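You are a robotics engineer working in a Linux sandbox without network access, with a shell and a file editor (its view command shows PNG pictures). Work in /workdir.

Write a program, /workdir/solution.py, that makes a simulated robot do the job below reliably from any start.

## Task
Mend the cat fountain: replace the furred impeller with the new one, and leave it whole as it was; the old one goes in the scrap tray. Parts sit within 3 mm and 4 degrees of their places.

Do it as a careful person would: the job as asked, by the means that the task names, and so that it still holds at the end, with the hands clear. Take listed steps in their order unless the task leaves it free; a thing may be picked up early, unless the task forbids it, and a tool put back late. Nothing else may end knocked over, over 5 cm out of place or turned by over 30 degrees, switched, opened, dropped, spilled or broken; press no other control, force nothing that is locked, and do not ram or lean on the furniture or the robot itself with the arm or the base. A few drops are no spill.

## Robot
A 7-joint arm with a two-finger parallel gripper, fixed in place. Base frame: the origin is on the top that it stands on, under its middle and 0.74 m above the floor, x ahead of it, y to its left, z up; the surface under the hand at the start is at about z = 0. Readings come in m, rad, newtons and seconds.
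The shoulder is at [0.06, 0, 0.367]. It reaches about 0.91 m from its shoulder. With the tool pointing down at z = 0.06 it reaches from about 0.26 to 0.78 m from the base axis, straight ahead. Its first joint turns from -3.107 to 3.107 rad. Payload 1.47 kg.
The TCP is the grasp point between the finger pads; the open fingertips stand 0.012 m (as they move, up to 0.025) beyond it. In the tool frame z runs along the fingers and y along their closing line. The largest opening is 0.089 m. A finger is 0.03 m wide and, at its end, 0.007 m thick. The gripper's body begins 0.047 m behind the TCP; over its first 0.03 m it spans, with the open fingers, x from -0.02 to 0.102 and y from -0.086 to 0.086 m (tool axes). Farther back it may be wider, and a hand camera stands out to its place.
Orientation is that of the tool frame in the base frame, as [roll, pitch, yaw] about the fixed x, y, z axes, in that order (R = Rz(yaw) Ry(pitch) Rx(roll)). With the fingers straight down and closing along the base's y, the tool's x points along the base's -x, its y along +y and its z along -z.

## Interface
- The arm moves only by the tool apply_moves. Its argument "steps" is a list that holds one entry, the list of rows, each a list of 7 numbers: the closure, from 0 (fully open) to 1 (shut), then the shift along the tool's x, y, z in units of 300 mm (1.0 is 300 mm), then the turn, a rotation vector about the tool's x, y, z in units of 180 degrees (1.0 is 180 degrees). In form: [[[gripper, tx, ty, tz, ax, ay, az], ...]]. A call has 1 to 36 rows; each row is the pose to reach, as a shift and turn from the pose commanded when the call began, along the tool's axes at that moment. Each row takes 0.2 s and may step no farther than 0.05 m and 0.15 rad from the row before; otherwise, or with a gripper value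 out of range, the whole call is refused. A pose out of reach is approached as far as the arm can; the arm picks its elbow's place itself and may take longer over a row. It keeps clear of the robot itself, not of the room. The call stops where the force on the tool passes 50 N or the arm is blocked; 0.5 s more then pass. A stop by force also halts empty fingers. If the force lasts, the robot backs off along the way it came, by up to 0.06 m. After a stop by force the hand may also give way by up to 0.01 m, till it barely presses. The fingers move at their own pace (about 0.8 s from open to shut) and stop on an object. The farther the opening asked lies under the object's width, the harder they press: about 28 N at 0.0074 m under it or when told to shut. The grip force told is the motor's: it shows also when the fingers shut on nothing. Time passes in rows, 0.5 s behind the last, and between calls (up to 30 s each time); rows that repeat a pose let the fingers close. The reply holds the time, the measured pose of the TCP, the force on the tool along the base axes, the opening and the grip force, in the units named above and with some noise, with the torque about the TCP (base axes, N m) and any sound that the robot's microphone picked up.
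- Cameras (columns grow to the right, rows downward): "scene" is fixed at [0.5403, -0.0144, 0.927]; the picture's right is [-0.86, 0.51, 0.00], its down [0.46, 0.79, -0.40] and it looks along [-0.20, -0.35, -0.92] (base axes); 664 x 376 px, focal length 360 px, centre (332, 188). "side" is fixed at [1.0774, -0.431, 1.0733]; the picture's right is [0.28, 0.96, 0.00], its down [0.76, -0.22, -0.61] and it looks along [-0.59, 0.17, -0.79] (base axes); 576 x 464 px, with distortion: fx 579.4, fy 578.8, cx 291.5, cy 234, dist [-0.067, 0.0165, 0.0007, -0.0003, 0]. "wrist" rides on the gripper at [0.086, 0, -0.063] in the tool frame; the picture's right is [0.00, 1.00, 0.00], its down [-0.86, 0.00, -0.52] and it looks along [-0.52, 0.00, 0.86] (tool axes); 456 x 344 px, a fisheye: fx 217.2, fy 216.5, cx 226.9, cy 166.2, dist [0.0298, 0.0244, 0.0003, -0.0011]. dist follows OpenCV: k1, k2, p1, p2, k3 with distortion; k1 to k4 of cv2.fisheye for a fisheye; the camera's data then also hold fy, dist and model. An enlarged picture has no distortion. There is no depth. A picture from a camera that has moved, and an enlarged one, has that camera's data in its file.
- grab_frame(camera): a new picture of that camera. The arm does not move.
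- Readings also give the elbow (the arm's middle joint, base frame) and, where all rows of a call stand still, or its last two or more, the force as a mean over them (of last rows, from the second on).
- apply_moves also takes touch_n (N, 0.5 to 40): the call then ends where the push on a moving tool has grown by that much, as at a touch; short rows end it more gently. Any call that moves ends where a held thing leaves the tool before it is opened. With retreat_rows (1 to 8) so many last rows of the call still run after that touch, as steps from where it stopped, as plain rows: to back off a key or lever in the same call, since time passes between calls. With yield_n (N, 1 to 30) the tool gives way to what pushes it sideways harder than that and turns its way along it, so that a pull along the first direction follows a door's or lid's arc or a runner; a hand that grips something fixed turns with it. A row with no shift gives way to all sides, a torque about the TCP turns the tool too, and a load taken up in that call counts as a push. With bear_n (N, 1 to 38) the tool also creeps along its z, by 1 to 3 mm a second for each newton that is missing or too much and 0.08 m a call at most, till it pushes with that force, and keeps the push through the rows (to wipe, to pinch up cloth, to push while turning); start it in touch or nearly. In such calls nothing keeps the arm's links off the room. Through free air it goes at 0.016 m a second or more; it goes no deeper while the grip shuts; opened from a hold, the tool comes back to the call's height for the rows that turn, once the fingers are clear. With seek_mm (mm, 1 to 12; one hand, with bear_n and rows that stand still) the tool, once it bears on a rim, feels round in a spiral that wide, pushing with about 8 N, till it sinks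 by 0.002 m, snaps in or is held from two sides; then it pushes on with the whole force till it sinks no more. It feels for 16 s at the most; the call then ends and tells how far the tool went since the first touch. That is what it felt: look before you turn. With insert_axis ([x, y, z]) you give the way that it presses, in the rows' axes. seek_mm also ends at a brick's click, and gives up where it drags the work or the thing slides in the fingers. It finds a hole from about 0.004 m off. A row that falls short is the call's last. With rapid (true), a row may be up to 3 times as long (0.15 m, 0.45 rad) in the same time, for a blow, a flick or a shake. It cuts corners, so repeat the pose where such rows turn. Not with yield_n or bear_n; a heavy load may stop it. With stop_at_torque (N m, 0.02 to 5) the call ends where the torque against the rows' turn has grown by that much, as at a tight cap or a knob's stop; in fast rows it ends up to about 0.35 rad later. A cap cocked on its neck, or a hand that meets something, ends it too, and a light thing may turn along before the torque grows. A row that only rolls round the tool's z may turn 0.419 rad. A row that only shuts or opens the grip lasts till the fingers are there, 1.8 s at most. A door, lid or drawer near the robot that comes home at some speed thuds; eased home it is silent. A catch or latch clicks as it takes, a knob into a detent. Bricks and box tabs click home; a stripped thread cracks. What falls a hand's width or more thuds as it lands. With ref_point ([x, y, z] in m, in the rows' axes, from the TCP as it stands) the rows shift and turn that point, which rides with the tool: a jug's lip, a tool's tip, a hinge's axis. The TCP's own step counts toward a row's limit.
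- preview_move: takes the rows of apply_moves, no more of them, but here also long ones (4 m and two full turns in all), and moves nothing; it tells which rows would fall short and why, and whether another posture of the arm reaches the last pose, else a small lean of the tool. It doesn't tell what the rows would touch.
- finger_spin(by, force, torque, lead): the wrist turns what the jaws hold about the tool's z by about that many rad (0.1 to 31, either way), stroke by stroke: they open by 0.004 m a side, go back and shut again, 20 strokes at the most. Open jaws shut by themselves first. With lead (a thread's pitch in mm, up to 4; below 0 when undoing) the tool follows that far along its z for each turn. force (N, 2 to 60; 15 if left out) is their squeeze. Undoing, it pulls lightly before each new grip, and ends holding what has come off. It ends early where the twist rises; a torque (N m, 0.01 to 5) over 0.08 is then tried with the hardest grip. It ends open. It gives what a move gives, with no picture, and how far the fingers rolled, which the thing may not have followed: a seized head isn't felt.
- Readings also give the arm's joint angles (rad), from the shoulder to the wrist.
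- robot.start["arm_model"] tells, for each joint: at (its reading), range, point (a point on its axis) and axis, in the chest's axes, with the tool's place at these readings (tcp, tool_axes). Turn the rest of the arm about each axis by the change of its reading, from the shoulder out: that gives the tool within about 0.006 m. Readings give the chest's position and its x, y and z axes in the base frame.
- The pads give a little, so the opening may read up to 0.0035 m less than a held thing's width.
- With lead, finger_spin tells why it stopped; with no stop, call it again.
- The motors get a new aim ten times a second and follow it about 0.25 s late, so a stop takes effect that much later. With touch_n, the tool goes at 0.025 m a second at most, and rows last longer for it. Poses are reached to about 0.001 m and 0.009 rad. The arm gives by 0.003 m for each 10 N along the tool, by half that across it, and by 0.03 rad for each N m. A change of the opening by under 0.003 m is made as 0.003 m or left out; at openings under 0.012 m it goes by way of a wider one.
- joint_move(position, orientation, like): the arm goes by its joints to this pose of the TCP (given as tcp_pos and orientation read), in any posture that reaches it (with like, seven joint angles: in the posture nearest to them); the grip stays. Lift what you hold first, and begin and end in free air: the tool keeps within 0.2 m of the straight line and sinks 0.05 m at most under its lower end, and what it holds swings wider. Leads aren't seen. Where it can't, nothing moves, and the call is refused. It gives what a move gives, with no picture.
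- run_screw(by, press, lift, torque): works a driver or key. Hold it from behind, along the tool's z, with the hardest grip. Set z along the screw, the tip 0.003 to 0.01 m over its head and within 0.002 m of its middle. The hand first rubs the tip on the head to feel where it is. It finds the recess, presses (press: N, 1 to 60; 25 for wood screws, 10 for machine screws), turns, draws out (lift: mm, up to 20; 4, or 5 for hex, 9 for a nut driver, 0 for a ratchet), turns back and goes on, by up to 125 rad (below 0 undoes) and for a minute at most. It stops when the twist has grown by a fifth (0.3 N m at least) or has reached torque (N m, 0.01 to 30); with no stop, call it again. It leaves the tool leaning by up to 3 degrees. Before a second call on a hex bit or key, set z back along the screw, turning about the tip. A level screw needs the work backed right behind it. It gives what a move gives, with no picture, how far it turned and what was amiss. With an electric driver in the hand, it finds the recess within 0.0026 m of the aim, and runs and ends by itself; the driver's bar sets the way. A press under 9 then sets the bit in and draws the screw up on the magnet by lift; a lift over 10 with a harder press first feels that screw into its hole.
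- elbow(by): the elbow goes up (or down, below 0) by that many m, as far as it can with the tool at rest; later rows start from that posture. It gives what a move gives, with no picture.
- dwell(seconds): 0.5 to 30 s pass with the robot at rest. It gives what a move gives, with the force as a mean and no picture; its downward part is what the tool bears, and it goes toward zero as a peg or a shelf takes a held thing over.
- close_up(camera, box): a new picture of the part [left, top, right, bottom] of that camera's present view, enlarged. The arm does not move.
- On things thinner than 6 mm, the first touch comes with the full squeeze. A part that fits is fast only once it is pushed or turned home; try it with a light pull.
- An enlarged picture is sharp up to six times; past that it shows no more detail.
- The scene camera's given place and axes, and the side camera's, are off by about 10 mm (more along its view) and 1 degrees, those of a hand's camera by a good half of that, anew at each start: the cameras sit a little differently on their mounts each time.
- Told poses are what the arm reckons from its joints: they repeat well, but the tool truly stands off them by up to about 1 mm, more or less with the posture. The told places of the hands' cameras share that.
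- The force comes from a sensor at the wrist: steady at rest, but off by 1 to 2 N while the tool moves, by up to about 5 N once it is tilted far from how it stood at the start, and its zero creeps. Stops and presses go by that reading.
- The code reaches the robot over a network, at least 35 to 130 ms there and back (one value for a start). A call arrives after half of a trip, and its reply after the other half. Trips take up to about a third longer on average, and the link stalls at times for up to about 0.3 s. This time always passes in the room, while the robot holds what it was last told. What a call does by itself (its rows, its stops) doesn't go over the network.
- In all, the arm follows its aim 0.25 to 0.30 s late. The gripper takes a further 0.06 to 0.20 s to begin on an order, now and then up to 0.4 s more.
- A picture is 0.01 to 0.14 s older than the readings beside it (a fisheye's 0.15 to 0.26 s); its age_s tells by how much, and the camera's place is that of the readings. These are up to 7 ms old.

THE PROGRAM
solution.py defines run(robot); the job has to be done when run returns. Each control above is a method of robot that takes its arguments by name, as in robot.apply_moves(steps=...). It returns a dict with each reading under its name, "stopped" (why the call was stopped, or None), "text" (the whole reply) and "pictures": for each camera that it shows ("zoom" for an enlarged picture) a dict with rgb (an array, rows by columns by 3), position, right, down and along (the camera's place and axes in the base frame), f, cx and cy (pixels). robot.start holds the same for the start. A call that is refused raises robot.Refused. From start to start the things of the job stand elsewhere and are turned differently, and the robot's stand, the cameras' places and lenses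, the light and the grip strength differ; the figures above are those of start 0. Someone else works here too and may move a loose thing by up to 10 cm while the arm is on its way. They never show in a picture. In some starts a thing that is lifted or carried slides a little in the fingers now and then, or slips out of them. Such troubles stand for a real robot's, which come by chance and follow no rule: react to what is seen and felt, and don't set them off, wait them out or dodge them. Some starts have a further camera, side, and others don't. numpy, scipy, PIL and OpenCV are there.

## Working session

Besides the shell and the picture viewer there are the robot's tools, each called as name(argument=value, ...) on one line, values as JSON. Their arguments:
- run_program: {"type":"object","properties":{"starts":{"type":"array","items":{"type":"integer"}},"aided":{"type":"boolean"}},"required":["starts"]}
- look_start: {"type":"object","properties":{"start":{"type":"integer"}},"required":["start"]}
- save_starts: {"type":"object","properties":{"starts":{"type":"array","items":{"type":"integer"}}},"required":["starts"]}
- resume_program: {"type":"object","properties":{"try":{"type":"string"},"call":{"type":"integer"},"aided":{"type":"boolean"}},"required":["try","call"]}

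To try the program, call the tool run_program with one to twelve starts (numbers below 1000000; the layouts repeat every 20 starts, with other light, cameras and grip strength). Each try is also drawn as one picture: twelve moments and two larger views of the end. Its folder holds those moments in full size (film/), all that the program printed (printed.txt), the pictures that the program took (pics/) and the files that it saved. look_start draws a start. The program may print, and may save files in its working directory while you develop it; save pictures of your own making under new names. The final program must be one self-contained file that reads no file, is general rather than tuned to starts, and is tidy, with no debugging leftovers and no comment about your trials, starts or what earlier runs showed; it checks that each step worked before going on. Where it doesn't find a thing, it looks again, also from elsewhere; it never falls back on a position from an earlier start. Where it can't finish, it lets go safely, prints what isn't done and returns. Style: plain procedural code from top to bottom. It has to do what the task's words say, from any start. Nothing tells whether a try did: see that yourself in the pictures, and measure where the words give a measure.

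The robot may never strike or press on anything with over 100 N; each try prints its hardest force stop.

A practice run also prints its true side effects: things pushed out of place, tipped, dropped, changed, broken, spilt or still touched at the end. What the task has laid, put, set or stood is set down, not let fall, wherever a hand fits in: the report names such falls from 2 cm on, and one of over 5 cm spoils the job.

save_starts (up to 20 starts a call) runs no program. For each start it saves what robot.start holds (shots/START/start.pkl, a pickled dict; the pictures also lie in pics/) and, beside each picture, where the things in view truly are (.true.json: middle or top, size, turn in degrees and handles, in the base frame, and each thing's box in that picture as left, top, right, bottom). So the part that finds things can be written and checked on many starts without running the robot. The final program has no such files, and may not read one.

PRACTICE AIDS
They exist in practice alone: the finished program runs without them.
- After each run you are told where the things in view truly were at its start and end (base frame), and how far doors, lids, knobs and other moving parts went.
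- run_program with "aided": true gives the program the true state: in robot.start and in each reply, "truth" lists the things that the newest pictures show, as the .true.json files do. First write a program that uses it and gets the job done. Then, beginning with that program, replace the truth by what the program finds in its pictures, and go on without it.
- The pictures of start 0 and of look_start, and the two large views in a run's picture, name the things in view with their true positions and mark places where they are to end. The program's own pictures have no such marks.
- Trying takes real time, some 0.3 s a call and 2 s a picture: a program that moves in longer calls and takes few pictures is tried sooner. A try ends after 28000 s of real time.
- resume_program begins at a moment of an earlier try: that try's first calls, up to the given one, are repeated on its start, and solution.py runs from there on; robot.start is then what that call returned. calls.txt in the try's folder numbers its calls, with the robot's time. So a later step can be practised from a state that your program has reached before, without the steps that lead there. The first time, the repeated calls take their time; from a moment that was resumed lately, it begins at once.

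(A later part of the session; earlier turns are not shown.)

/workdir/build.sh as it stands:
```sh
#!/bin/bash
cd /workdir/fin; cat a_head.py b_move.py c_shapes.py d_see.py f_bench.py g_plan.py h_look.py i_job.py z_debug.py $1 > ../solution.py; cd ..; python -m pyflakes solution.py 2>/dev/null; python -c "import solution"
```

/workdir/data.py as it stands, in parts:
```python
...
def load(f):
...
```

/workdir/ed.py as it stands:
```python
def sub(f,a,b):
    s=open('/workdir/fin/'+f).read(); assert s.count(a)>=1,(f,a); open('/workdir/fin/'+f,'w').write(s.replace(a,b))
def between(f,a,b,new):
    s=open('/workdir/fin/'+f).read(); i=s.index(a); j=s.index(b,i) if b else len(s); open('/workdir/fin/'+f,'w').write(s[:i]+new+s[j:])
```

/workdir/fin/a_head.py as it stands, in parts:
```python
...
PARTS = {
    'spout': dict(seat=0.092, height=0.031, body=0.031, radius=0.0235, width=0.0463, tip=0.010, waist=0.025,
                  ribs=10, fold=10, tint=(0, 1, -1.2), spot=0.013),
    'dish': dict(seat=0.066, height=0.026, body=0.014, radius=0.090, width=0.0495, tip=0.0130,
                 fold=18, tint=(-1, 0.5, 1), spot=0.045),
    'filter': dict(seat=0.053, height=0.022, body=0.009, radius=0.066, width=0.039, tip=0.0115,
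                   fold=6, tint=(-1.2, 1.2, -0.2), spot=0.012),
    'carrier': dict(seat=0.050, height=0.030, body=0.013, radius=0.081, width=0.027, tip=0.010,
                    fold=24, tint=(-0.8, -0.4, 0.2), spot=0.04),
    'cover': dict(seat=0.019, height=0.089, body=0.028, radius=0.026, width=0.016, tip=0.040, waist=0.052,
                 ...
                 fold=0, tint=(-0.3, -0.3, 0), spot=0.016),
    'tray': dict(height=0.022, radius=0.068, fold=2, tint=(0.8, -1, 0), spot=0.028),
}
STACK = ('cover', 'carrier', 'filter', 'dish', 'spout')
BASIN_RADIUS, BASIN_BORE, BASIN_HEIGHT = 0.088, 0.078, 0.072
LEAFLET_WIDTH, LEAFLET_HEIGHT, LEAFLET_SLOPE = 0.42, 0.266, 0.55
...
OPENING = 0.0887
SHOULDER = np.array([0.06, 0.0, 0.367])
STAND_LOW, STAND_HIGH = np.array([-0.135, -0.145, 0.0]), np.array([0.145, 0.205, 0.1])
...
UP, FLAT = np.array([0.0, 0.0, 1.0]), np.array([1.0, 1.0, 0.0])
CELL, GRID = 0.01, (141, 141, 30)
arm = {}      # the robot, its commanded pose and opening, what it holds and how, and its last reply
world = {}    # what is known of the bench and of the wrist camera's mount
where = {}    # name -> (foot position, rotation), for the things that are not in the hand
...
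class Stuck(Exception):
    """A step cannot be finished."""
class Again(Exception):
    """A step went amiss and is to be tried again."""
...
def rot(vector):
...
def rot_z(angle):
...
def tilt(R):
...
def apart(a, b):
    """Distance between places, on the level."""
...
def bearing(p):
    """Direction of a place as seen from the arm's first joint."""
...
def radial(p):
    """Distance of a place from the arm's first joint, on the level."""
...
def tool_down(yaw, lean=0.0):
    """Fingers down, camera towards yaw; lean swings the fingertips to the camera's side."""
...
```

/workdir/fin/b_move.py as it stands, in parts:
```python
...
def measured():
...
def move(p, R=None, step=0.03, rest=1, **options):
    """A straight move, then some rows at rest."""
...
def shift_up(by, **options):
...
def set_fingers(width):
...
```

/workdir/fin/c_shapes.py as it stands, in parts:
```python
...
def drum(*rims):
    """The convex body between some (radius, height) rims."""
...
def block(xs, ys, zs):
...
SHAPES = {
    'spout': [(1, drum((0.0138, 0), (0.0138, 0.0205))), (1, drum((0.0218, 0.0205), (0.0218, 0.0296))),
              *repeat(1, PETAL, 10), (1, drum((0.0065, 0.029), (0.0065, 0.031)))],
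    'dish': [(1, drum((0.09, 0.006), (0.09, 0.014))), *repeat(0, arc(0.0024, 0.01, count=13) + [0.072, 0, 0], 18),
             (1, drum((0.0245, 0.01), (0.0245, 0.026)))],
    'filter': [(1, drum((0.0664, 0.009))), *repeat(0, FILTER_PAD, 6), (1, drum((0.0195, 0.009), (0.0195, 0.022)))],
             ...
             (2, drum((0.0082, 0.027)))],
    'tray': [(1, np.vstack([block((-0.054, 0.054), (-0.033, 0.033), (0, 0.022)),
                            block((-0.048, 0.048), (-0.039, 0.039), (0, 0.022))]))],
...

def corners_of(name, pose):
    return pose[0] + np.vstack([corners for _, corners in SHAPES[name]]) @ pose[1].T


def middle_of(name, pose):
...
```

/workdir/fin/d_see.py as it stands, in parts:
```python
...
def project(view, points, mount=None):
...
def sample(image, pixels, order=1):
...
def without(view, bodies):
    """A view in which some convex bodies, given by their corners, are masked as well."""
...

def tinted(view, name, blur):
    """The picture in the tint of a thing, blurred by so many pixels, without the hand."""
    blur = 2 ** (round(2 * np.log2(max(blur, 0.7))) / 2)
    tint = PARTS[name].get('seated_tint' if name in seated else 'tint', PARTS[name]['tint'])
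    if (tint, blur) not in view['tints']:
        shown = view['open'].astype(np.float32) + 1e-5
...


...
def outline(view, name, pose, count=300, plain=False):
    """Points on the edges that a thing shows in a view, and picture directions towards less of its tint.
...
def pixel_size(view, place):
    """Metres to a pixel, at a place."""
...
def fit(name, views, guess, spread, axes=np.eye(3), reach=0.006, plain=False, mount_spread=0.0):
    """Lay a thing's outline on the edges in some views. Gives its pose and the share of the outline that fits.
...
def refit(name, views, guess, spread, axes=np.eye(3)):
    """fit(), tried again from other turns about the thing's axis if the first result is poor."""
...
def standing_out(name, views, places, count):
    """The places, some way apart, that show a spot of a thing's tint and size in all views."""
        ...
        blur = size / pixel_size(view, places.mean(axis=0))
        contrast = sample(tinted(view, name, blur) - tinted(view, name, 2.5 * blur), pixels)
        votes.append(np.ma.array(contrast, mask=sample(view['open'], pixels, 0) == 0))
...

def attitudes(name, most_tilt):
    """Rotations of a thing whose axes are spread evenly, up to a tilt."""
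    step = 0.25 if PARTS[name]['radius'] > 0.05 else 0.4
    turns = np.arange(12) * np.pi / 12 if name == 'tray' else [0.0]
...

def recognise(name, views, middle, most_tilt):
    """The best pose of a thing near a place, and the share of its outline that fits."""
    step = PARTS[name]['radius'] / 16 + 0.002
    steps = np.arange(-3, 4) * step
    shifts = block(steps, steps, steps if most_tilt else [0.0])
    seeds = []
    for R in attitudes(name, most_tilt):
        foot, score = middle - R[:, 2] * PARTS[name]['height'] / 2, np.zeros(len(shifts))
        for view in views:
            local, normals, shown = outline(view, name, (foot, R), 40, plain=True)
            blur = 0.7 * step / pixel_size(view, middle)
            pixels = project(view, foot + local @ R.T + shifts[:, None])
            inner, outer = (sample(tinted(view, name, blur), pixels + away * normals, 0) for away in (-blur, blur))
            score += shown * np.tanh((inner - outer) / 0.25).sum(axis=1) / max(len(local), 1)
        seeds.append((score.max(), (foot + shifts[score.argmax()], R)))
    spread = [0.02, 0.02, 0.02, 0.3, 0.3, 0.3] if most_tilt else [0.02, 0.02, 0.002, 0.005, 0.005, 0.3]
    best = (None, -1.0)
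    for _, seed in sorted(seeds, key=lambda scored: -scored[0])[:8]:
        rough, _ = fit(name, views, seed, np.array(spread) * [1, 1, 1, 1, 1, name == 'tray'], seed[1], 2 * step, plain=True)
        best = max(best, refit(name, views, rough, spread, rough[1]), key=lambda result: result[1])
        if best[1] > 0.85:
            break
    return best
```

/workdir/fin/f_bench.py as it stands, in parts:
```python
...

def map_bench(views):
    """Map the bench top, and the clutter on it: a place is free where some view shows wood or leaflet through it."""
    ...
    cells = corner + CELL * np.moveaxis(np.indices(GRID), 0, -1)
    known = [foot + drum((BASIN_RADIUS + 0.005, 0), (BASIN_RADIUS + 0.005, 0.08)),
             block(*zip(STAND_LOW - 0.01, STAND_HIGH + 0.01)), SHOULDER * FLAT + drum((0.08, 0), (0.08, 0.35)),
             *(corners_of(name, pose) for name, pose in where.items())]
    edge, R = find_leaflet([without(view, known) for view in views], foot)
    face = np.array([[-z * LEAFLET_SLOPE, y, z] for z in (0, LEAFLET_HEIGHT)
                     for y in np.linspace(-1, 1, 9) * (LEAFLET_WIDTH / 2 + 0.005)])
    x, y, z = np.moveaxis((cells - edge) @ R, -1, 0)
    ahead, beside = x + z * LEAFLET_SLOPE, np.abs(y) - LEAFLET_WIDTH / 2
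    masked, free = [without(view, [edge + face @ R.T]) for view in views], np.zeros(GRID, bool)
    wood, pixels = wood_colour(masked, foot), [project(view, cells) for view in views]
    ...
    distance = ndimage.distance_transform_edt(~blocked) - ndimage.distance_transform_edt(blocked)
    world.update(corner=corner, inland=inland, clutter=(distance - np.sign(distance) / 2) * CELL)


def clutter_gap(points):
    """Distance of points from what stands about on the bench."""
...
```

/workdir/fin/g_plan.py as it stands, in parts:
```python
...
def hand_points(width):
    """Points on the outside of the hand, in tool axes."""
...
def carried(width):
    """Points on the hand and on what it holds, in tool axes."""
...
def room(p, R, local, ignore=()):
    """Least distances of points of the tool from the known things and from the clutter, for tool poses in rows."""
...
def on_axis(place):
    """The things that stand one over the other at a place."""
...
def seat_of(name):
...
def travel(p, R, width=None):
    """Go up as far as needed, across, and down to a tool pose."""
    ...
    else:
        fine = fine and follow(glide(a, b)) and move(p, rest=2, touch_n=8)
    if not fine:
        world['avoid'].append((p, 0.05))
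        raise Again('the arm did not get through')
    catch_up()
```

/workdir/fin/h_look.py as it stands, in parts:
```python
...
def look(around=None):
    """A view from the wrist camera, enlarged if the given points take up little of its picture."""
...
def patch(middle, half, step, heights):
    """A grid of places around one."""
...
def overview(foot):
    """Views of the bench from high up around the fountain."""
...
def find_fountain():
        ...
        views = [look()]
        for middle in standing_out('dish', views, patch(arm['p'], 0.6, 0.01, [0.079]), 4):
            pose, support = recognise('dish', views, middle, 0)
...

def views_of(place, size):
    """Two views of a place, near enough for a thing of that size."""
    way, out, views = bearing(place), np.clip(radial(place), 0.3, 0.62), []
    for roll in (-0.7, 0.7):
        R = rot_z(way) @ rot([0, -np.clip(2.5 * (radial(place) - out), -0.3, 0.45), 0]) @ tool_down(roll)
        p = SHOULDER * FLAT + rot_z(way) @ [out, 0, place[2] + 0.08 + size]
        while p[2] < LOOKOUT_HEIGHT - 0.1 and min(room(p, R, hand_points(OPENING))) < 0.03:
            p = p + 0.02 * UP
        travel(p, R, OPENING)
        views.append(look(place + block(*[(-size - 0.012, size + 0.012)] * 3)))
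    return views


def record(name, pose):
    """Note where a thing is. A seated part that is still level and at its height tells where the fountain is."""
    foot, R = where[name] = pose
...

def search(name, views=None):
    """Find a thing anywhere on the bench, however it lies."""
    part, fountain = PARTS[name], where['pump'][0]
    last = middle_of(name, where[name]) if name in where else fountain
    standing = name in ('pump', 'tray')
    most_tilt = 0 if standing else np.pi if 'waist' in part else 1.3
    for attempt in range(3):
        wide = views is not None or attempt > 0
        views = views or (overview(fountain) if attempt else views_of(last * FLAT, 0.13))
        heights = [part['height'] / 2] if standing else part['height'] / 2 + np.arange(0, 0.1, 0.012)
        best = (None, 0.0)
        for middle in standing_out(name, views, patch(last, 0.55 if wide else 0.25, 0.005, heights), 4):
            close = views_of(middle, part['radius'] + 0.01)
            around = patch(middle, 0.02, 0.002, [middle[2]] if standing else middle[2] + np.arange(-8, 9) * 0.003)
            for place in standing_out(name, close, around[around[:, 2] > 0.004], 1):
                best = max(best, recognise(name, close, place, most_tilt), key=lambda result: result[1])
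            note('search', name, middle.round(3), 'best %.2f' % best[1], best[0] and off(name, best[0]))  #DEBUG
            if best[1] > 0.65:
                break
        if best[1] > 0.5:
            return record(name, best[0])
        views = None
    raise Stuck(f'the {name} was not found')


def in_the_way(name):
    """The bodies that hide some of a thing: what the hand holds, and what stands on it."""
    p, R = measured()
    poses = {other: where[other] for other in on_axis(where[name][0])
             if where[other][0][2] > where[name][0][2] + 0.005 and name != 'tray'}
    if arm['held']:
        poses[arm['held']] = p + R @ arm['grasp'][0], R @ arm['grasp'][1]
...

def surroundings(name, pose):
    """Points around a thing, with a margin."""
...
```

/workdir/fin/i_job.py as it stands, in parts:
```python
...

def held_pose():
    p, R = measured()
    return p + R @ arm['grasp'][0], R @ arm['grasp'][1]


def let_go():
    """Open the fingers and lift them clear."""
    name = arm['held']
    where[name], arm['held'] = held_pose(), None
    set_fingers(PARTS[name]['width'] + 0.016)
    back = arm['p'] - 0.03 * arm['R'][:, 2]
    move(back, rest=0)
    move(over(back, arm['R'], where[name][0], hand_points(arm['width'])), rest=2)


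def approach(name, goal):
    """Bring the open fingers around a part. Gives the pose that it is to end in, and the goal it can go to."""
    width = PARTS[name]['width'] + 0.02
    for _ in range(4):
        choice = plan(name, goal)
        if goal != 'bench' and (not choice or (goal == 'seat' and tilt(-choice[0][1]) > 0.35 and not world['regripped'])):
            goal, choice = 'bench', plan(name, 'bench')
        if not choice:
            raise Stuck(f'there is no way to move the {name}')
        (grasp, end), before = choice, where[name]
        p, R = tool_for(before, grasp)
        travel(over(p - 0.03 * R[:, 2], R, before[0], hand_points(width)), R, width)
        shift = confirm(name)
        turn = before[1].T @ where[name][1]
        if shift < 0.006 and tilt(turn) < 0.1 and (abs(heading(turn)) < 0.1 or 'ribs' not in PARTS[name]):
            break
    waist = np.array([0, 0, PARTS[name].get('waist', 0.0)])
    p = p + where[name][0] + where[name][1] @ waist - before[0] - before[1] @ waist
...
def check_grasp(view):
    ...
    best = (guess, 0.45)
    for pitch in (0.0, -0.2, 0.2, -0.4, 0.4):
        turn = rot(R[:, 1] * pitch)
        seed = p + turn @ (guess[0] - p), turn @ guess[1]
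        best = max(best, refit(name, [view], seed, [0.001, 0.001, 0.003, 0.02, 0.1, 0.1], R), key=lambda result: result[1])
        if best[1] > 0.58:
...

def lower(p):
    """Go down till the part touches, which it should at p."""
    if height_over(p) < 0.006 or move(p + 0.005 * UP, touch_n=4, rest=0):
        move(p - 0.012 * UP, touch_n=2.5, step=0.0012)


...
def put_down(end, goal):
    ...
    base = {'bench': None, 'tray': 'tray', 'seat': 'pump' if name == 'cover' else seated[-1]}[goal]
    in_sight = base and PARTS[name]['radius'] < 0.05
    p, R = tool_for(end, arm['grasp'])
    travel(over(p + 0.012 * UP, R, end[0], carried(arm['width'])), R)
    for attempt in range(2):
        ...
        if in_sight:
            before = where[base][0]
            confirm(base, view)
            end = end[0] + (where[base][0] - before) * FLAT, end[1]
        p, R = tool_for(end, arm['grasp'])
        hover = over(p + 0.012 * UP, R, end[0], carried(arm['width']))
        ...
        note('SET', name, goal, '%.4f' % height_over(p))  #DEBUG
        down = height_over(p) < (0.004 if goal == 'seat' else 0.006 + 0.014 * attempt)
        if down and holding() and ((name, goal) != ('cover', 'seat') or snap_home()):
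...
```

```bash
cd /workdir && python - <<'E'
from ed import *
sub('a_head.py',"fold=6, tint=(-1.2, 1.2, -0.2), spot=0.012),","fold=6, tint=(-1.2, 1.2, -0.2), spot=0.035, spot_tint=(-1.2, 0.4, 1)),")
sub('a_head.py',"fold=24, tint=(-0.8, -0.4, 0.2), spot=0.04),","fold=24, tint=(-0.8, -0.4, 0.2), spot=0.04, spot_tint=(-1.5, 0, 1.2)),")
sub('a_head.py',"    'tray': dict(","    'riser': dict(seat=0.092, height=0.016, radius=0.008, fold=0, tint=(-0.3, -0.3, 0)),\n    'tray': dict(")
sub('c_shapes.py',"    'tray': [(1,","    'riser': [(1, drum((0.0078, 0), (0.0078, 0.0148), (0.0068, 0.0163)))],\n    'tray': [(1,")
sub('d_see.py','''def tinted(view, name, blur):
    """The picture in the tint of a thing, blurred by so many pixels, without the hand."""
    blur = 2 ** (round(2 * np.log2(max(blur, 0.7))) / 2)
    tint = PARTS[name].get('seated_tint' if name in seated else 'tint', PARTS[name]['tint'])
''','''def tinted(view, name, blur, kind='tint'):
    """The picture in the tint of a thing, blurred by so many pixels, without what is masked."""
    part, blur = PARTS[name], 2 ** (round(2 * np.log2(max(blur, 0.7))) / 2)
    tint = part['seated_tint'] if name in seated and 'seated_tint' in part else part.get(kind, part['tint'])
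''')
sub('d_see.py',"tinted(view, name, blur) - tinted(view, name, 2.5 * blur)","tinted(view, name, blur, 'spot_tint') - tinted(view, name, 2.5 * blur, 'spot_tint')")
between('d_see.py',"def recognise(","    spread = [0.02,",'''def recognise(name, views, middle, most_tilt):
    """The best pose of a thing near a place, and the share of its outline that fits."""
    step = PARTS[name]['radius'] / 16 + 0.002
    steps = np.arange(-3, 4) * step
    if not most_tilt:
        shifts = block(steps, steps, [0.0])
    elif name in DISCS:
        shifts = block(*[np.arange(-6, 7) * step] * 2, np.arange(0.01, 0.115, step) - middle[2])
    else:
        shifts = block(steps, steps, steps)
    seeds = []
    for R in attitudes(name, most_tilt):
        foot = middle - R[:, 2] * PARTS[name]['height'] / 2
        feet = foot + shifts[shifts[:, 2] >= min(-0.008 - corners_of(name, (foot, R))[:, 2].min(), shifts[:, 2].max())]
        score = np.zeros(len(feet))
        for view in views:
            local, normals, shown = outline(view, name, (foot, R), 40, plain=True)
            blur = 0.7 * step / pixel_size(view, middle)
            pixels = project(view, local @ R.T + feet[:, None])
            inner, outer = (sample(tinted(view, name, blur), pixels + away * normals, 0) for away in (-blur, blur))
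            score += shown * np.tanh((inner - outer) / 0.25).sum(axis=1) / max(len(local), 1)
        seeds.append((score.max(), (feet[score.argmax()], R)))
''')
sub('d_see.py',"0.25 if PARTS[name]['radius'] > 0.05 else 0.4","0.25 if name in DISCS or name == 'tray' else 0.4")
sub('a_head.py',"BASIN_RADIUS, BASIN_BORE","DISCS = ('carrier', 'filter', 'dish')\nBASIN_RADIUS, BASIN_BORE")
sub('i_job.py',"in_sight = base and PARTS[name]['radius'] < 0.05","in_sight = base and name not in DISCS")
# bench
sub('f_bench.py',"""    known = [foot + drum((BASIN_RADIUS + 0.005, 0), (BASIN_RADIUS + 0.005, 0.08)),
             block(*zip(STAND_LOW - 0.01, STAND_HIGH + 0.01)), SHOULDER * FLAT + drum((0.08, 0), (0.08, 0.35)),
             *(corners_of(name, pose) for name, pose in where.items())]
""","""    known = ROBOT + known_bodies()
""")
sub('f_bench.py',"def map_bench(",'''def known_bodies(but=None):
    """The basin and the things whose places are known, as convex bodies."""
    basin = where['pump'][0] + drum((BASIN_RADIUS + 0.005, 0), (BASIN_RADIUS + 0.005, 0.08))
    return [basin, *(corners_of(name, pose) for name, pose in where.items() if name != but)]


def map_bench(''')
sub('c_shapes.py',"\n\ndef corners_of(","ROBOT = [block(*zip(STAND_LOW - 0.01, STAND_HIGH + 0.01)), SHOULDER * FLAT + drum((0.08, 0), (0.08, 0.35))]\n\n\ndef corners_of(")
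sub('f_bench.py',"""    face = np.array([[-z * LEAFLET_SLOPE, y, z] for z in (0, LEAFLET_HEIGHT)
                     for y in np.linspace(-1, 1, 9) * (LEAFLET_WIDTH / 2 + 0.005)])
""","""    face = edge + np.array([[-z * LEAFLET_SLOPE, y, z] for z in (0, LEAFLET_HEIGHT)
                            for y in np.linspace(-1, 1, 9) * (LEAFLET_WIDTH / 2 + 0.005)]) @ R.T
""")
sub('f_bench.py',"[edge + face @ R.T]","[face]")
sub('f_bench.py',"world.update(corner=corner, inland=inland,","world.update(corner=corner, inland=inland, leaflet=face,")
sub('f_bench.py',"def clutter_gap(",'''def on_bench(points):
    """Which points lie over the bench top and within the arm's reach."""
    inland = sample(world['inland'], (points - world['corner'])[..., 1::-1] / CELL, 0)
    return (inland > 0) & (radial(points) > 0.16) & (radial(points) < 0.85)


def clutter_gap(''')
# looking
sub('h_look.py',"""        for middle in standing_out('dish', views, patch(arm['p'], 0.6, 0.01, [0.079]), 4):""","""        places = patch(arm['p'], 0.6, 0.01, [0.079])
        for middle in standing_out('dish', views, places[radial(places) > 0.25], 6):""")
between('h_look.py',"def views_of(","def record(",'''def views_of(place, size):
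    """Two views of a place, near enough for a thing of that size, from where there is room for the arm."""
    way, out, views = bearing(place), np.clip(radial(place), 0.3, 0.62), []
    for roll in (-0.7, 0.7):
        R = rot_z(way) @ rot([0, -np.clip(2.5 * (radial(place) - out), -0.3, 0.45), 0]) @ tool_down(roll)
        near = SHOULDER * FLAT + rot_z(way) @ [out, 0, place[2] + 0.08 + size]
        inward = (where['pump'][0] - near) * FLAT
        points = np.array([near + share * inward + rise * UP for share in (0, 0.25, 0.5) for rise in np.arange(8) * 0.02])
        gaps = np.minimum(*room(points, np.array([R] * len(points)), hand_points(OPENING)))
        travel(points[np.argmax(np.minimum(gaps, 0.03) - 0.1 * np.linalg.norm(points - near, axis=1))], R, OPENING)
        views.append(look(place + block(*[(-size - 0.012, size + 0.012)] * 3)))
    return views


''')
between('h_look.py',"def search(","def in_the_way(",'''def search(name, views=None):
    """Find a thing anywhere on the bench, however it lies."""
    part, fountain = PARTS[name], where['pump'][0]
    last = middle_of(name, where[name]) if name in where else fountain
    standing = name in ('pump', 'tray')
    most_tilt = 0 if standing else 1.3 if name in DISCS else np.pi
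    heights = part['height'] / 2 + np.arange(0, 0.001 if standing else 0.1, 0.012)
    for attempt in range(3):
        places = patch(last, 0.55 if views or attempt else 0.25, 0.005, heights)
        views = views or (overview(fountain) if attempt else views_of(last * FLAT, 0.13))
        others = known_bodies(name) if name in DISCS and attempt != 1 else []
        spots = standing_out(name, [without(view, [*ROBOT, world['leaflet'], *others]) for view in views],
                             places[on_bench(places)], 4)
        best = (None, 0.0)
        for middle in [last * FLAT + 0.03 * UP] * (name in DISCS and not attempt) + spots:
            close, spot = views_of(middle, part['radius'] + 0.01), [middle]
            if name not in DISCS:
                around = patch(middle, 0.02, 0.002, heights if standing else middle[2] + np.arange(-12, 13) * 0.003)
                spot = standing_out(name, close, around[around[:, 2] > 0.004], 1)
            for place in spot:
                best = max(best, recognise(name, close, place, most_tilt), key=lambda result: result[1])
            note('search', name, middle.round(3), 'best %.2f' % best[1], best[0] and off(name, best[0]))  #DEBUG
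            if best[1] > 0.65:
                break
        if best[1] > 0.5:
            return record(name, best[0])
        views = None
    raise Stuck(f'the {name} was not found')


''')
between('h_look.py',"def in_the_way(","def surroundings(",'''def held_pose():
    p, R = measured()
    return p + R @ arm['grasp'][0], R @ arm['grasp'][1]


def pieces_of(name, pose):
    return [pose[0] + corners @ pose[1].T for _, corners in SHAPES[name]]


def confirm(name, view=None):
    """Measure a thing where it is thought to be, and the riser if the thing is on it. Gives how far off it was."""
    foot, R = where[name]
    view = view or look(surroundings(name, where[name]))
    if arm['held']:
        view = without(view, pieces_of(arm['held'], held_pose()))
    above = [piece for other in on_axis(foot) if where[other][0][2] > foot[2] + 0.005 and name != 'tray'
             for piece in pieces_of(other, where[other])]
    spread = [0.008, 0.008, 0.0004, 0.01, 0.01, 0.3] if tilt(R) < 0.1 else [0.002, 0.002, 0.002, 0.05, 0.05, 0.1]
    pose, support = refit(name, [without(view, above)], (foot, R), spread, R)
    note('confirm', name, 'sup %.2f' % support, 'moved', ((pose[0] - foot) * 1000).round(1), off(name, pose))  #DEBUG
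    if support < 0.45:
        raise Again(name)
    record(name, pose)
    if name in seated and name in DISCS:
        riser, support = fit('riser', [view], (seat_of('riser'), np.eye(3)), [0.002, 0.002, 0, 0, 0, 0], reach=0.003)
        note('riser sup %.2f' % support, ((riser[0] - seat_of('riser')) * 1000).round(1), off('cover', (riser[0] - 0.073 * UP, riser[1])))  #DEBUG
        if support > 0.45:
            where['pump'] = riser[0] * FLAT, riser[1]
    return np.linalg.norm(middle_of(name, pose) - middle_of(name, (foot, R)))


''')
between('i_job.py',"def held_pose(","def let_go(","")
sub('i_job.py',"""    for pitch in (0.0, -0.2, 0.2, -0.4, 0.4):
        turn = rot(R[:, 1] * pitch)
        seed = p + turn @ (guess[0] - p), turn @ guess[1]
""","""    for pitch, slide, _ in block((0.0, -0.2, 0.2, -0.4, 0.4), (0.0, 0.007, 0.014), [0]):
        turn = rot(R[:, 1] * pitch)
        seed = p + turn @ (guess[0] - p) - slide * UP, turn @ guess[1]
""")
sub('i_job.py',"travel(over(p + 0.012 * UP, R, end[0], carried(arm['width'])), R)","travel(over(p + 0.012 * UP, R, end[0], carried(arm['width'])) + 0.01 * UP, R)")
sub('i_job.py',"""            before = where[base][0]
            confirm(base, view)
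            end = end[0] + (where[base][0] - before) * FLAT, end[1]
""","""            offset = end[0] - where[base][0]
            confirm(base, view)
            end = seat_of(name) if goal == 'seat' else where[base][0] + offset, end[1]
""")
sub('i_job.py',"""    \"\"\"Go down till the part touches, which it should at p.\"\"\"
    if height_over(p) < 0.006 or move(p + 0.005 * UP, touch_n=4, rest=0):
        move(p - 0.012 * UP, touch_n=2.5, step=0.0012)
""","""    \"\"\"Go down till the part touches, which it should at p. False if it meets nothing.\"\"\"
    return not ((height_over(p) < 0.006 or move(p + 0.005 * UP, touch_n=4, rest=0))
                and move(p - 0.015 * UP, touch_n=2.5, step=0.0012))
""")
sub('i_job.py',"        lower(p)\n        if goal == 'seat':","        touched = lower(p)\n        if touched and goal == 'seat':")
sub('i_job.py',"down = height_over(p) <","down = touched and height_over(p) <")
sub('g_plan.py',"""move(p, rest=2, touch_n=8)
    if not fine:
        world['avoid'].append((p, 0.05))
""","""move(p, rest=2, touch_n=5)
    if not fine:
        world['avoid'].append((p, 0.02))
        shift_up(0.02, touch_n=10)
""")
E
cat > fin/zz_drop.py <<'E'


_follow = follow
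FAULT = {}


def follow(poses, **options):
    """Debug: let one part fall from the hand on the way."""
    if not FAULT:
        rng = np.random.default_rng(int(arm['robot'].start['pictures']['wrist']['rgb'][::9, ::9].sum()))
        FAULT.update(rng=rng, todo=[(n, rng.uniform(0.05, 0.9)) for n in rng.choice(DROP, NDROP, replace=False)])
        note('FAULTS', FAULT['todo'])
    for k, (n, share) in enumerate(FAULT['todo']):
        if arm['held'] == n and not options and len(poses) > 3 and apart(poses[-1][0], arm['p']) > 0.08:
            FAULT['todo'].pop(k)
            _follow(poses[:max(1, int(share * len(poses)))])
            w = arm['width']; set_fingers(PARTS[n]['width'] + 0.008); _follow([(arm['p'], arm['R'])] * 2); set_fingers(w)
            note('DROPPED', n, arm['p'].round(3))
            return False
    return _follow(poses, **options)


E
./build.sh; cat > t1.py <<'E'
import os,time; os.environ['VIS']='a_head c_shapes d_see f_bench'
from sv2 import *
C=all_surveys(); s,W=use(C['100']); map_bench(W)
d='runs/016_start100'; S=load(d+'/shots.pkl')
for ks in ((31,32),range(41,47)):
    name='carrier'; s=S[ks[0]]; where.clear(); where.update(s['where']); c=np.array(s['truth'][name]['centre'])
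    W=[without(V(S[k]),[*ROBOT,world['leaflet'],*known_bodies(name)]) for k in ks]
    st=np.arange(-.4,.4,.005); P=block(.4+st,-.25+st,PARTS[name]['height']/2+np.arange(0,.1,.012))
    print(name,ks[0],[(int(apart(m,c)*1000),int((m-c)[2]*1000)) for m in standing_out(name,W,P[on_bench(P)],4)])
t=time.time(); pose,sup=recognise(name,[V(S[31]),V(S[32])],c+[.03,-.02,.01],1.3); print(sup,middle_of(name,pose)-c,np.degrees(tilt(pose[1])),time.time()-t)
for st in (102,103,104,105,107,109):
    S=load('runs/016_start%d/shots.pkl'%st); out=''
    for k,s in enumerate(S[:-1]):
        if k>40 and 'cover' in s['where'] and s['where']['cover'][0][2]>.01 and apart(s['tool'][0],s['where']['pump'][0])<.02 and s['held'] in (None,'spout') and k<len(S)-1:
            world['mount']=s['mount']; where.clear(); where.update(s['where']); v=V(s)
            if s['held']: t=tpose(s,'spout'); v=without(v,[t[0]+c@t[1].T for _,c in SHAPES['spout']])
            r,sup=fit('riser',[v],(where['pump'][0]+.092*UP,np.eye(3)),[.002,.002,0,0,0,0],reach=.003)
            out+=' %.2f %s'%(sup,((r[0]-s['truth']['cover']['centre'])[:2]*1000).round(1))
    print(st,out)
E
python t1.py
```

```text
carrier 31 [(70, -2), (26, 82), (86, -14), (226, 82)]
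carrier 41 [(69, -2), (21, 82), (84, 58), (201, 82)]
0.9656870365142822 [-0.00075411  0.00037431  0.00064927] 10.191121162159313 3.207134246826172
102  0.73 [-0.9  0.8] 0.70 [-0.5  0.6] 0.74 [-0.6  0.8] 0.87 [-0.6  0. ] 0.90 [-1.3  0.3]
103  0.72 [-1.1  0.7] 0.69 [-1.2  0.5] 0.63 [-0.2 -0.7] 0.90 [-0.2 -0.2] 0.98 [-1.3 -0.3]
104  0.76 [-0.8  1.7] 0.70 [-0.2  1.7] 0.73 [-0.6  1.3] 0.91 [0.6 2.2] 0.98 [0.  1.2]
105  0.74 [0.2 0.6] 0.74 [0.4 0.9] 0.74 [0.2 0.8] 0.95 [ 0.9 -0.6] 0.95 [0.2 0.1]
107  0.71 [-0.9 -2.3] 0.66 [-0.9 -2.4] 0.73 [-0.6 -2.7] 0.97 [ 0.3 -1.1] 0.90 [-0.4 -1.8]
109  0.73 [-0.7  0.5] 0.59 [-0.5  0.3] 0.74 [-1.1  0.6] 0.88 [ 0.3 -0.9] 0.93 [-0.4 -0.6]
```

```bash
cd /workdir && cat build.sh && wc -l fin/* solution.py && cat fin/a_head.py fin/b_move.py
```

```text
#!/bin/bash
cd /workdir/fin; cat a_head.py b_move.py c_shapes.py d_see.py f_bench.py g_plan.py h_look.py i_job.py z_debug.py $1 > ../solution.py; cd ..; python -m pyflakes solution.py 2>/dev/null; python -c "import solution"
   121 fin/a_head.py
   131 fin/b_move.py
    75 fin/c_shapes.py
   255 fin/d_see.py
   147 fin/f_bench.py
   241 fin/g_plan.py
   172 fin/h_look.py
   280 fin/i_job.py
    46 fin/z_debug.py
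    22 fin/zz_drop.py
    11 fin/zz_probe.py
  1468 solution.py
  2969 total
"""Mend the cat fountain: take it apart, swap the impeller, put it together again."""
import cv2
import numpy as np
from scipy import ndimage
from scipy.spatial.transform import Rotation

# The things, in metres. seat: height of the foot in the whole fountain; body: height of its wide part;
# width: where the fingers take it; tip: height of the fingertips over the foot; waist: where they take it
# when it has fallen over; ribs: edges that they go between; fold: its turning symmetry (0: round);
# tint: weights of log red, green and blue that make it stand out; spot: size of its patch of that tint.
PARTS = {
    'spout': dict(seat=0.092, height=0.031, body=0.031, radius=0.0235, width=0.0463, tip=0.010, waist=0.025,
                  ribs=10, fold=10, tint=(0, 1, -1.2), spot=0.013),
    'dish': dict(seat=0.066, height=0.026, body=0.014, radius=0.090, width=0.0495, tip=0.0130,
                 fold=18, tint=(-1, 0.5, 1), spot=0.045),
    'filter': dict(seat=0.053, height=0.022, body=0.009, radius=0.066, width=0.039, tip=0.0115,
                   fold=6, tint=(-1.2, 1.2, -0.2), spot=0.035, spot_tint=(-1.2, 0.4, 1)),
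    'carrier': dict(seat=0.050, height=0.030, body=0.013, radius=0.081, width=0.027, tip=0.010,
                    fold=24, tint=(-0.8, -0.4, 0.2), spot=0.04, spot_tint=(-1.5, 0, 1.2)),
    'cover': dict(seat=0.019, height=0.089, body=0.028, radius=0.026, width=0.016, tip=0.040, waist=0.052,
                  fold=0, tint=(-0.3, -0.3, 0), spot=0.016),
    'old impeller': dict(seat=0.014, height=0.027, body=0.027, radius=0.011, width=0.022, tip=0.0155, waist=0.020,
                         ribs=6, fold=2, tint=(-1, 0.2, -0.1), seated_tint=(1.4, 0, -1.6), spot=0.007),
    'new impeller': dict(seat=0.014, height=0.027, body=0.027, radius=0.011, width=0.022, tip=0.0155, waist=0.020,
                         ribs=6, fold=6, tint=(-1, 0.6, 0), spot=0.007),
    'pump': dict(seat=0.0, height=0.027, body=0.027, radius=0.026, width=0.043,
                 fold=0, tint=(-0.3, -0.3, 0), spot=0.016),
    'riser': dict(seat=0.092, height=0.016, radius=0.008, fold=0, tint=(-0.3, -0.3, 0)),
    'tray': dict(height=0.022, radius=0.068, fold=2, tint=(0.8, -1, 0), spot=0.028),
}
STACK = ('cover', 'carrier', 'filter', 'dish', 'spout')
DISCS = ('carrier', 'filter', 'dish')
BASIN_RADIUS, BASIN_BORE, BASIN_HEIGHT = 0.088, 0.078, 0.072
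LEAFLET_WIDTH, LEAFLET_HEIGHT, LEAFLET_SLOPE = 0.42, 0.266, 0.55
TRAY_INSIDE, TRAY_OUTSIDE, TRAY_FLOOR = np.array([0.050, 0.035]), np.array([0.055, 0.040]), 0.004

OPENING = 0.0887
SHOULDER = np.array([0.06, 0.0, 0.367])
STAND_LOW, STAND_HIGH = np.array([-0.135, -0.145, 0.0]), np.array([0.145, 0.205, 0.1])
LOOKOUT_HEIGHT = 0.41
UP, FLAT = np.array([0.0, 0.0, 1.0]), np.array([1.0, 1.0, 0.0])
CELL, GRID = 0.01, (141, 141, 30)

arm = {}      # the robot, its commanded pose and opening, what it holds and how, and its last reply
world = {}    # what is known of the bench and of the wrist camera's mount
where = {}    # name -> (foot position, rotation), for the things that are not in the hand
seated = []   # what is in the fountain, from the pump up


class Stuck(Exception):
    """A step cannot be finished."""


    """A step went amiss and is to be tried again."""


# ---------------------------------------------------------------- geometry

def rot(vector):
    return Rotation.from_rotvec(vector).as_matrix()


def rot_z(angle):
    return rot(np.multiply.outer(angle, UP))


def wrap(angle, period=2 * np.pi):
    return (angle + period / 2) % period - period / 2


def tilt(R):
    return np.arccos(np.clip(R[2, 2], -1, 1))


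def apart(a, b):
    """Distance between places, on the level."""
    return np.linalg.norm((a - b)[..., :2], axis=-1)


def heading(R):
    return np.arctan2(R[..., 1, 0], R[..., 0, 0])


def bearing(p):
    """Direction of a place as seen from the arm's first joint."""
    return np.arctan2(p[..., 1] - SHOULDER[1], p[..., 0] - SHOULDER[0])


def radial(p):
    """Distance of a place from the arm's first joint, on the level."""
    return apart(p, SHOULDER)


def facing(R):
    """The way that the camera's side of a tool faces, from the fingers' closing line."""
    return np.arctan2(R[..., 0, 1], -R[..., 1, 1])


def joint_gap(*gaps):
    """Distance from a body, given the distances from its faces along axes at right angles."""
    gaps = np.array(gaps)
    return np.linalg.norm(np.maximum(gaps, 0), axis=0) + np.minimum(gaps.max(axis=0), 0)


def cylinder_gap(points, pose, radius, height, bore=-1.0):
    x, y, z = np.moveaxis((points - pose[0]) @ pose[1], -1, 0)
    out = np.hypot(x, y)
    return joint_gap(np.maximum(out - radius, bore - out), np.maximum(z - height, -z))


def tool_down(yaw, lean=0.0):
    """Fingers down, camera towards yaw; lean swings the fingertips to the camera's side."""
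    return rot_z(yaw) @ rot([0.0, -lean, 0.0]) @ np.diag([1.0, -1.0, -1.0])


def fingertip(width):
    """How far the fingertips stand beyond the TCP at this opening."""
    return np.sqrt(0.055 ** 2 - (width / 2 - 0.0089) ** 2) - 0.030


# ---------------------------------------------------------------- moving

def measured():
    reply = arm['reply']
    return np.array(reply['tcp_pos']), Rotation.from_euler('xyz', reply['orientation']).as_matrix()


def force():
    reply = arm['reply']
    return np.array(reply.get('mean force', reply['ft_force']))


def heard(sound):
    return any(line.startswith('heard') and sound in line for line in arm['reply']['text'].split('\n'))


def follow(poses, **options):
    """Run through tool poses, one a row. False if the arm stopped or fell short."""
    for first in range(0, len(poses), 36):
        chunk = poses[first:first + 36]
        p0, R0 = arm['p'], arm['R']
        closure = np.clip(1 - arm['width'] / OPENING, 0, 1)
        rows = [[closure, *(R0.T @ (p - p0) / 0.3), *(Rotation.from_matrix(R0.T @ R).as_rotvec() / np.pi)]
                for p, R in chunk]
        reply = arm['reply'] = arm['robot'].apply_moves(steps=[np.array(rows).tolist()], **options)
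        arm['p'], arm['R'] = chunk[-1]
        log(reply)  #DEBUG
        if reply['stopped'] or 'out of reach' in reply['text']:
            arm['p'], arm['R'] = measured()
            return False
    return True


def catch_up():
    """In free air the arm stands where it was sent, so its readings correct the record of that."""
    p, R = measured()
    arm['p'] = arm['p'] + 0.5 * (p - arm['p'])
    arm['R'] = arm['R'] @ rot(0.5 * Rotation.from_matrix(arm['R'].T @ R).as_rotvec())


def move(p, R=None, step=0.03, rest=1, **options):
    """A straight move, then some rows at rest."""
    p0, R0 = arm['p'], arm['R']
    turn = Rotation.from_matrix(R0.T @ (R0 if R is None else R)).as_rotvec()
    count = int(max(np.linalg.norm(p - p0) / step, np.linalg.norm(turn) / 0.12)) + 1
    shares = [*np.linspace(0, 1, count + 1)[1:], *[1.0] * rest]
    return follow([(p0 + (p - p0) * s, R0 @ rot(turn * s)) for s in shares], **options)


def settle(p, R, within=0.0006):
    """Move to a pose close by, and correct until the readings agree with it."""
    for _ in range(3):
        catch_up()
        move(p, R, step=0.01, rest=2)
        if np.linalg.norm(p - measured()[0]) < within:
            break


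def shift_up(by, **options):
    return move(arm['p'] + by * UP, **options)


def set_fingers(width):
    arm['width'] = width
    follow([(arm['p'], arm['R'])])


def swing(start, end, count):
    """Poses from one tool pose to another that keep off the arm's foot and the wrist's stops."""
    (p0, R0), (p1, R1) = start, end
    b0 = bearing(p0)
    sweep = bearing(p1) - b0
    spin = sweep + wrap(facing(R1) - bearing(p1)) - wrap(facing(R0) - b0)
    tilt = Rotation.from_matrix(R0.T @ rot_z(-spin) @ R1).as_rotvec()
    least = min(radial(p0), radial(p1), 0.3)
    poses = []
    for s in np.linspace(0, 1, count + 1)[1:]:
        p = p0 + (p1 - p0) * s
        p = p + (p - SHOULDER) * FLAT * max(0.0, least / radial(p) - 1)
        poses.append((p, rot_z(spin * s) @ R0 @ rot(tilt * s)))
    return poses


def glide(start, end):
    """swing() in as many rows as a smooth move takes."""
    fine = [start] + swing(start, end, 20)
    length = max(max(np.linalg.norm(b[0] - a[0]) / 0.035, Rotation.from_matrix(a[1].T @ b[1]).magnitude() / 0.13)
                 for a, b in zip(fine, fine[1:]))
    return swing(start, end, int(20 * length) + 1)


def sweep_to(p, R):
    path = glide((arm['p'], arm['R']), (p, R))
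    return follow(path + path[-1:] * 2)


def lookout(way, out=0.3, aside=0.0, lean=0.3):
    """A tool pose high over the bench, so far out along a bearing and so far aside of it."""
    p = SHOULDER * FLAT + rot_z(way) @ [out, aside, LOOKOUT_HEIGHT]
    return p, tool_down(bearing(p), lean)


def rise():
    if arm['p'][2] < LOOKOUT_HEIGHT - 0.01:
        outward = (arm['p'] - SHOULDER) * FLAT / radial(arm['p'])
        shift_up(min(0.1, LOOKOUT_HEIGHT - arm['p'][2]), rest=0)
        move(arm['p'] * FLAT + LOOKOUT_HEIGHT * UP - outward * max(radial(arm['p']) - 0.55, 0))


def twisted():
    joints = arm['reply']['joint angles']
    return abs(joints[2]) > 1.5 or abs(joints[4]) > 1.8


def untwist(way):
    """Go to the lookout on a bearing and bring the arm into its plain posture there."""
    rise()
    move(arm['p'], rot_z(np.clip(arm['reply']['joint angles'][6], -0.4, 0.4)) @ arm['R'], rest=0)
    p, R = lookout(way, 0.4)
    if sweep_to(p, R) and not twisted():
        return
    try:
        arm['reply'] = arm['robot'].joint_move(
            position=p.tolist(), orientation=Rotation.from_matrix(R).as_euler('xyz').tolist(),
            like=[float(way), -0.1, 0, 1.6, 0, 1.1, 0])
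        log(arm['reply'])  #DEBUG
    except arm['robot'].Refused:
        note('REFUSED')  #DEBUG
        return
    arm['p'], arm['R'] = measured()
    move(p, R, rest=2)
```

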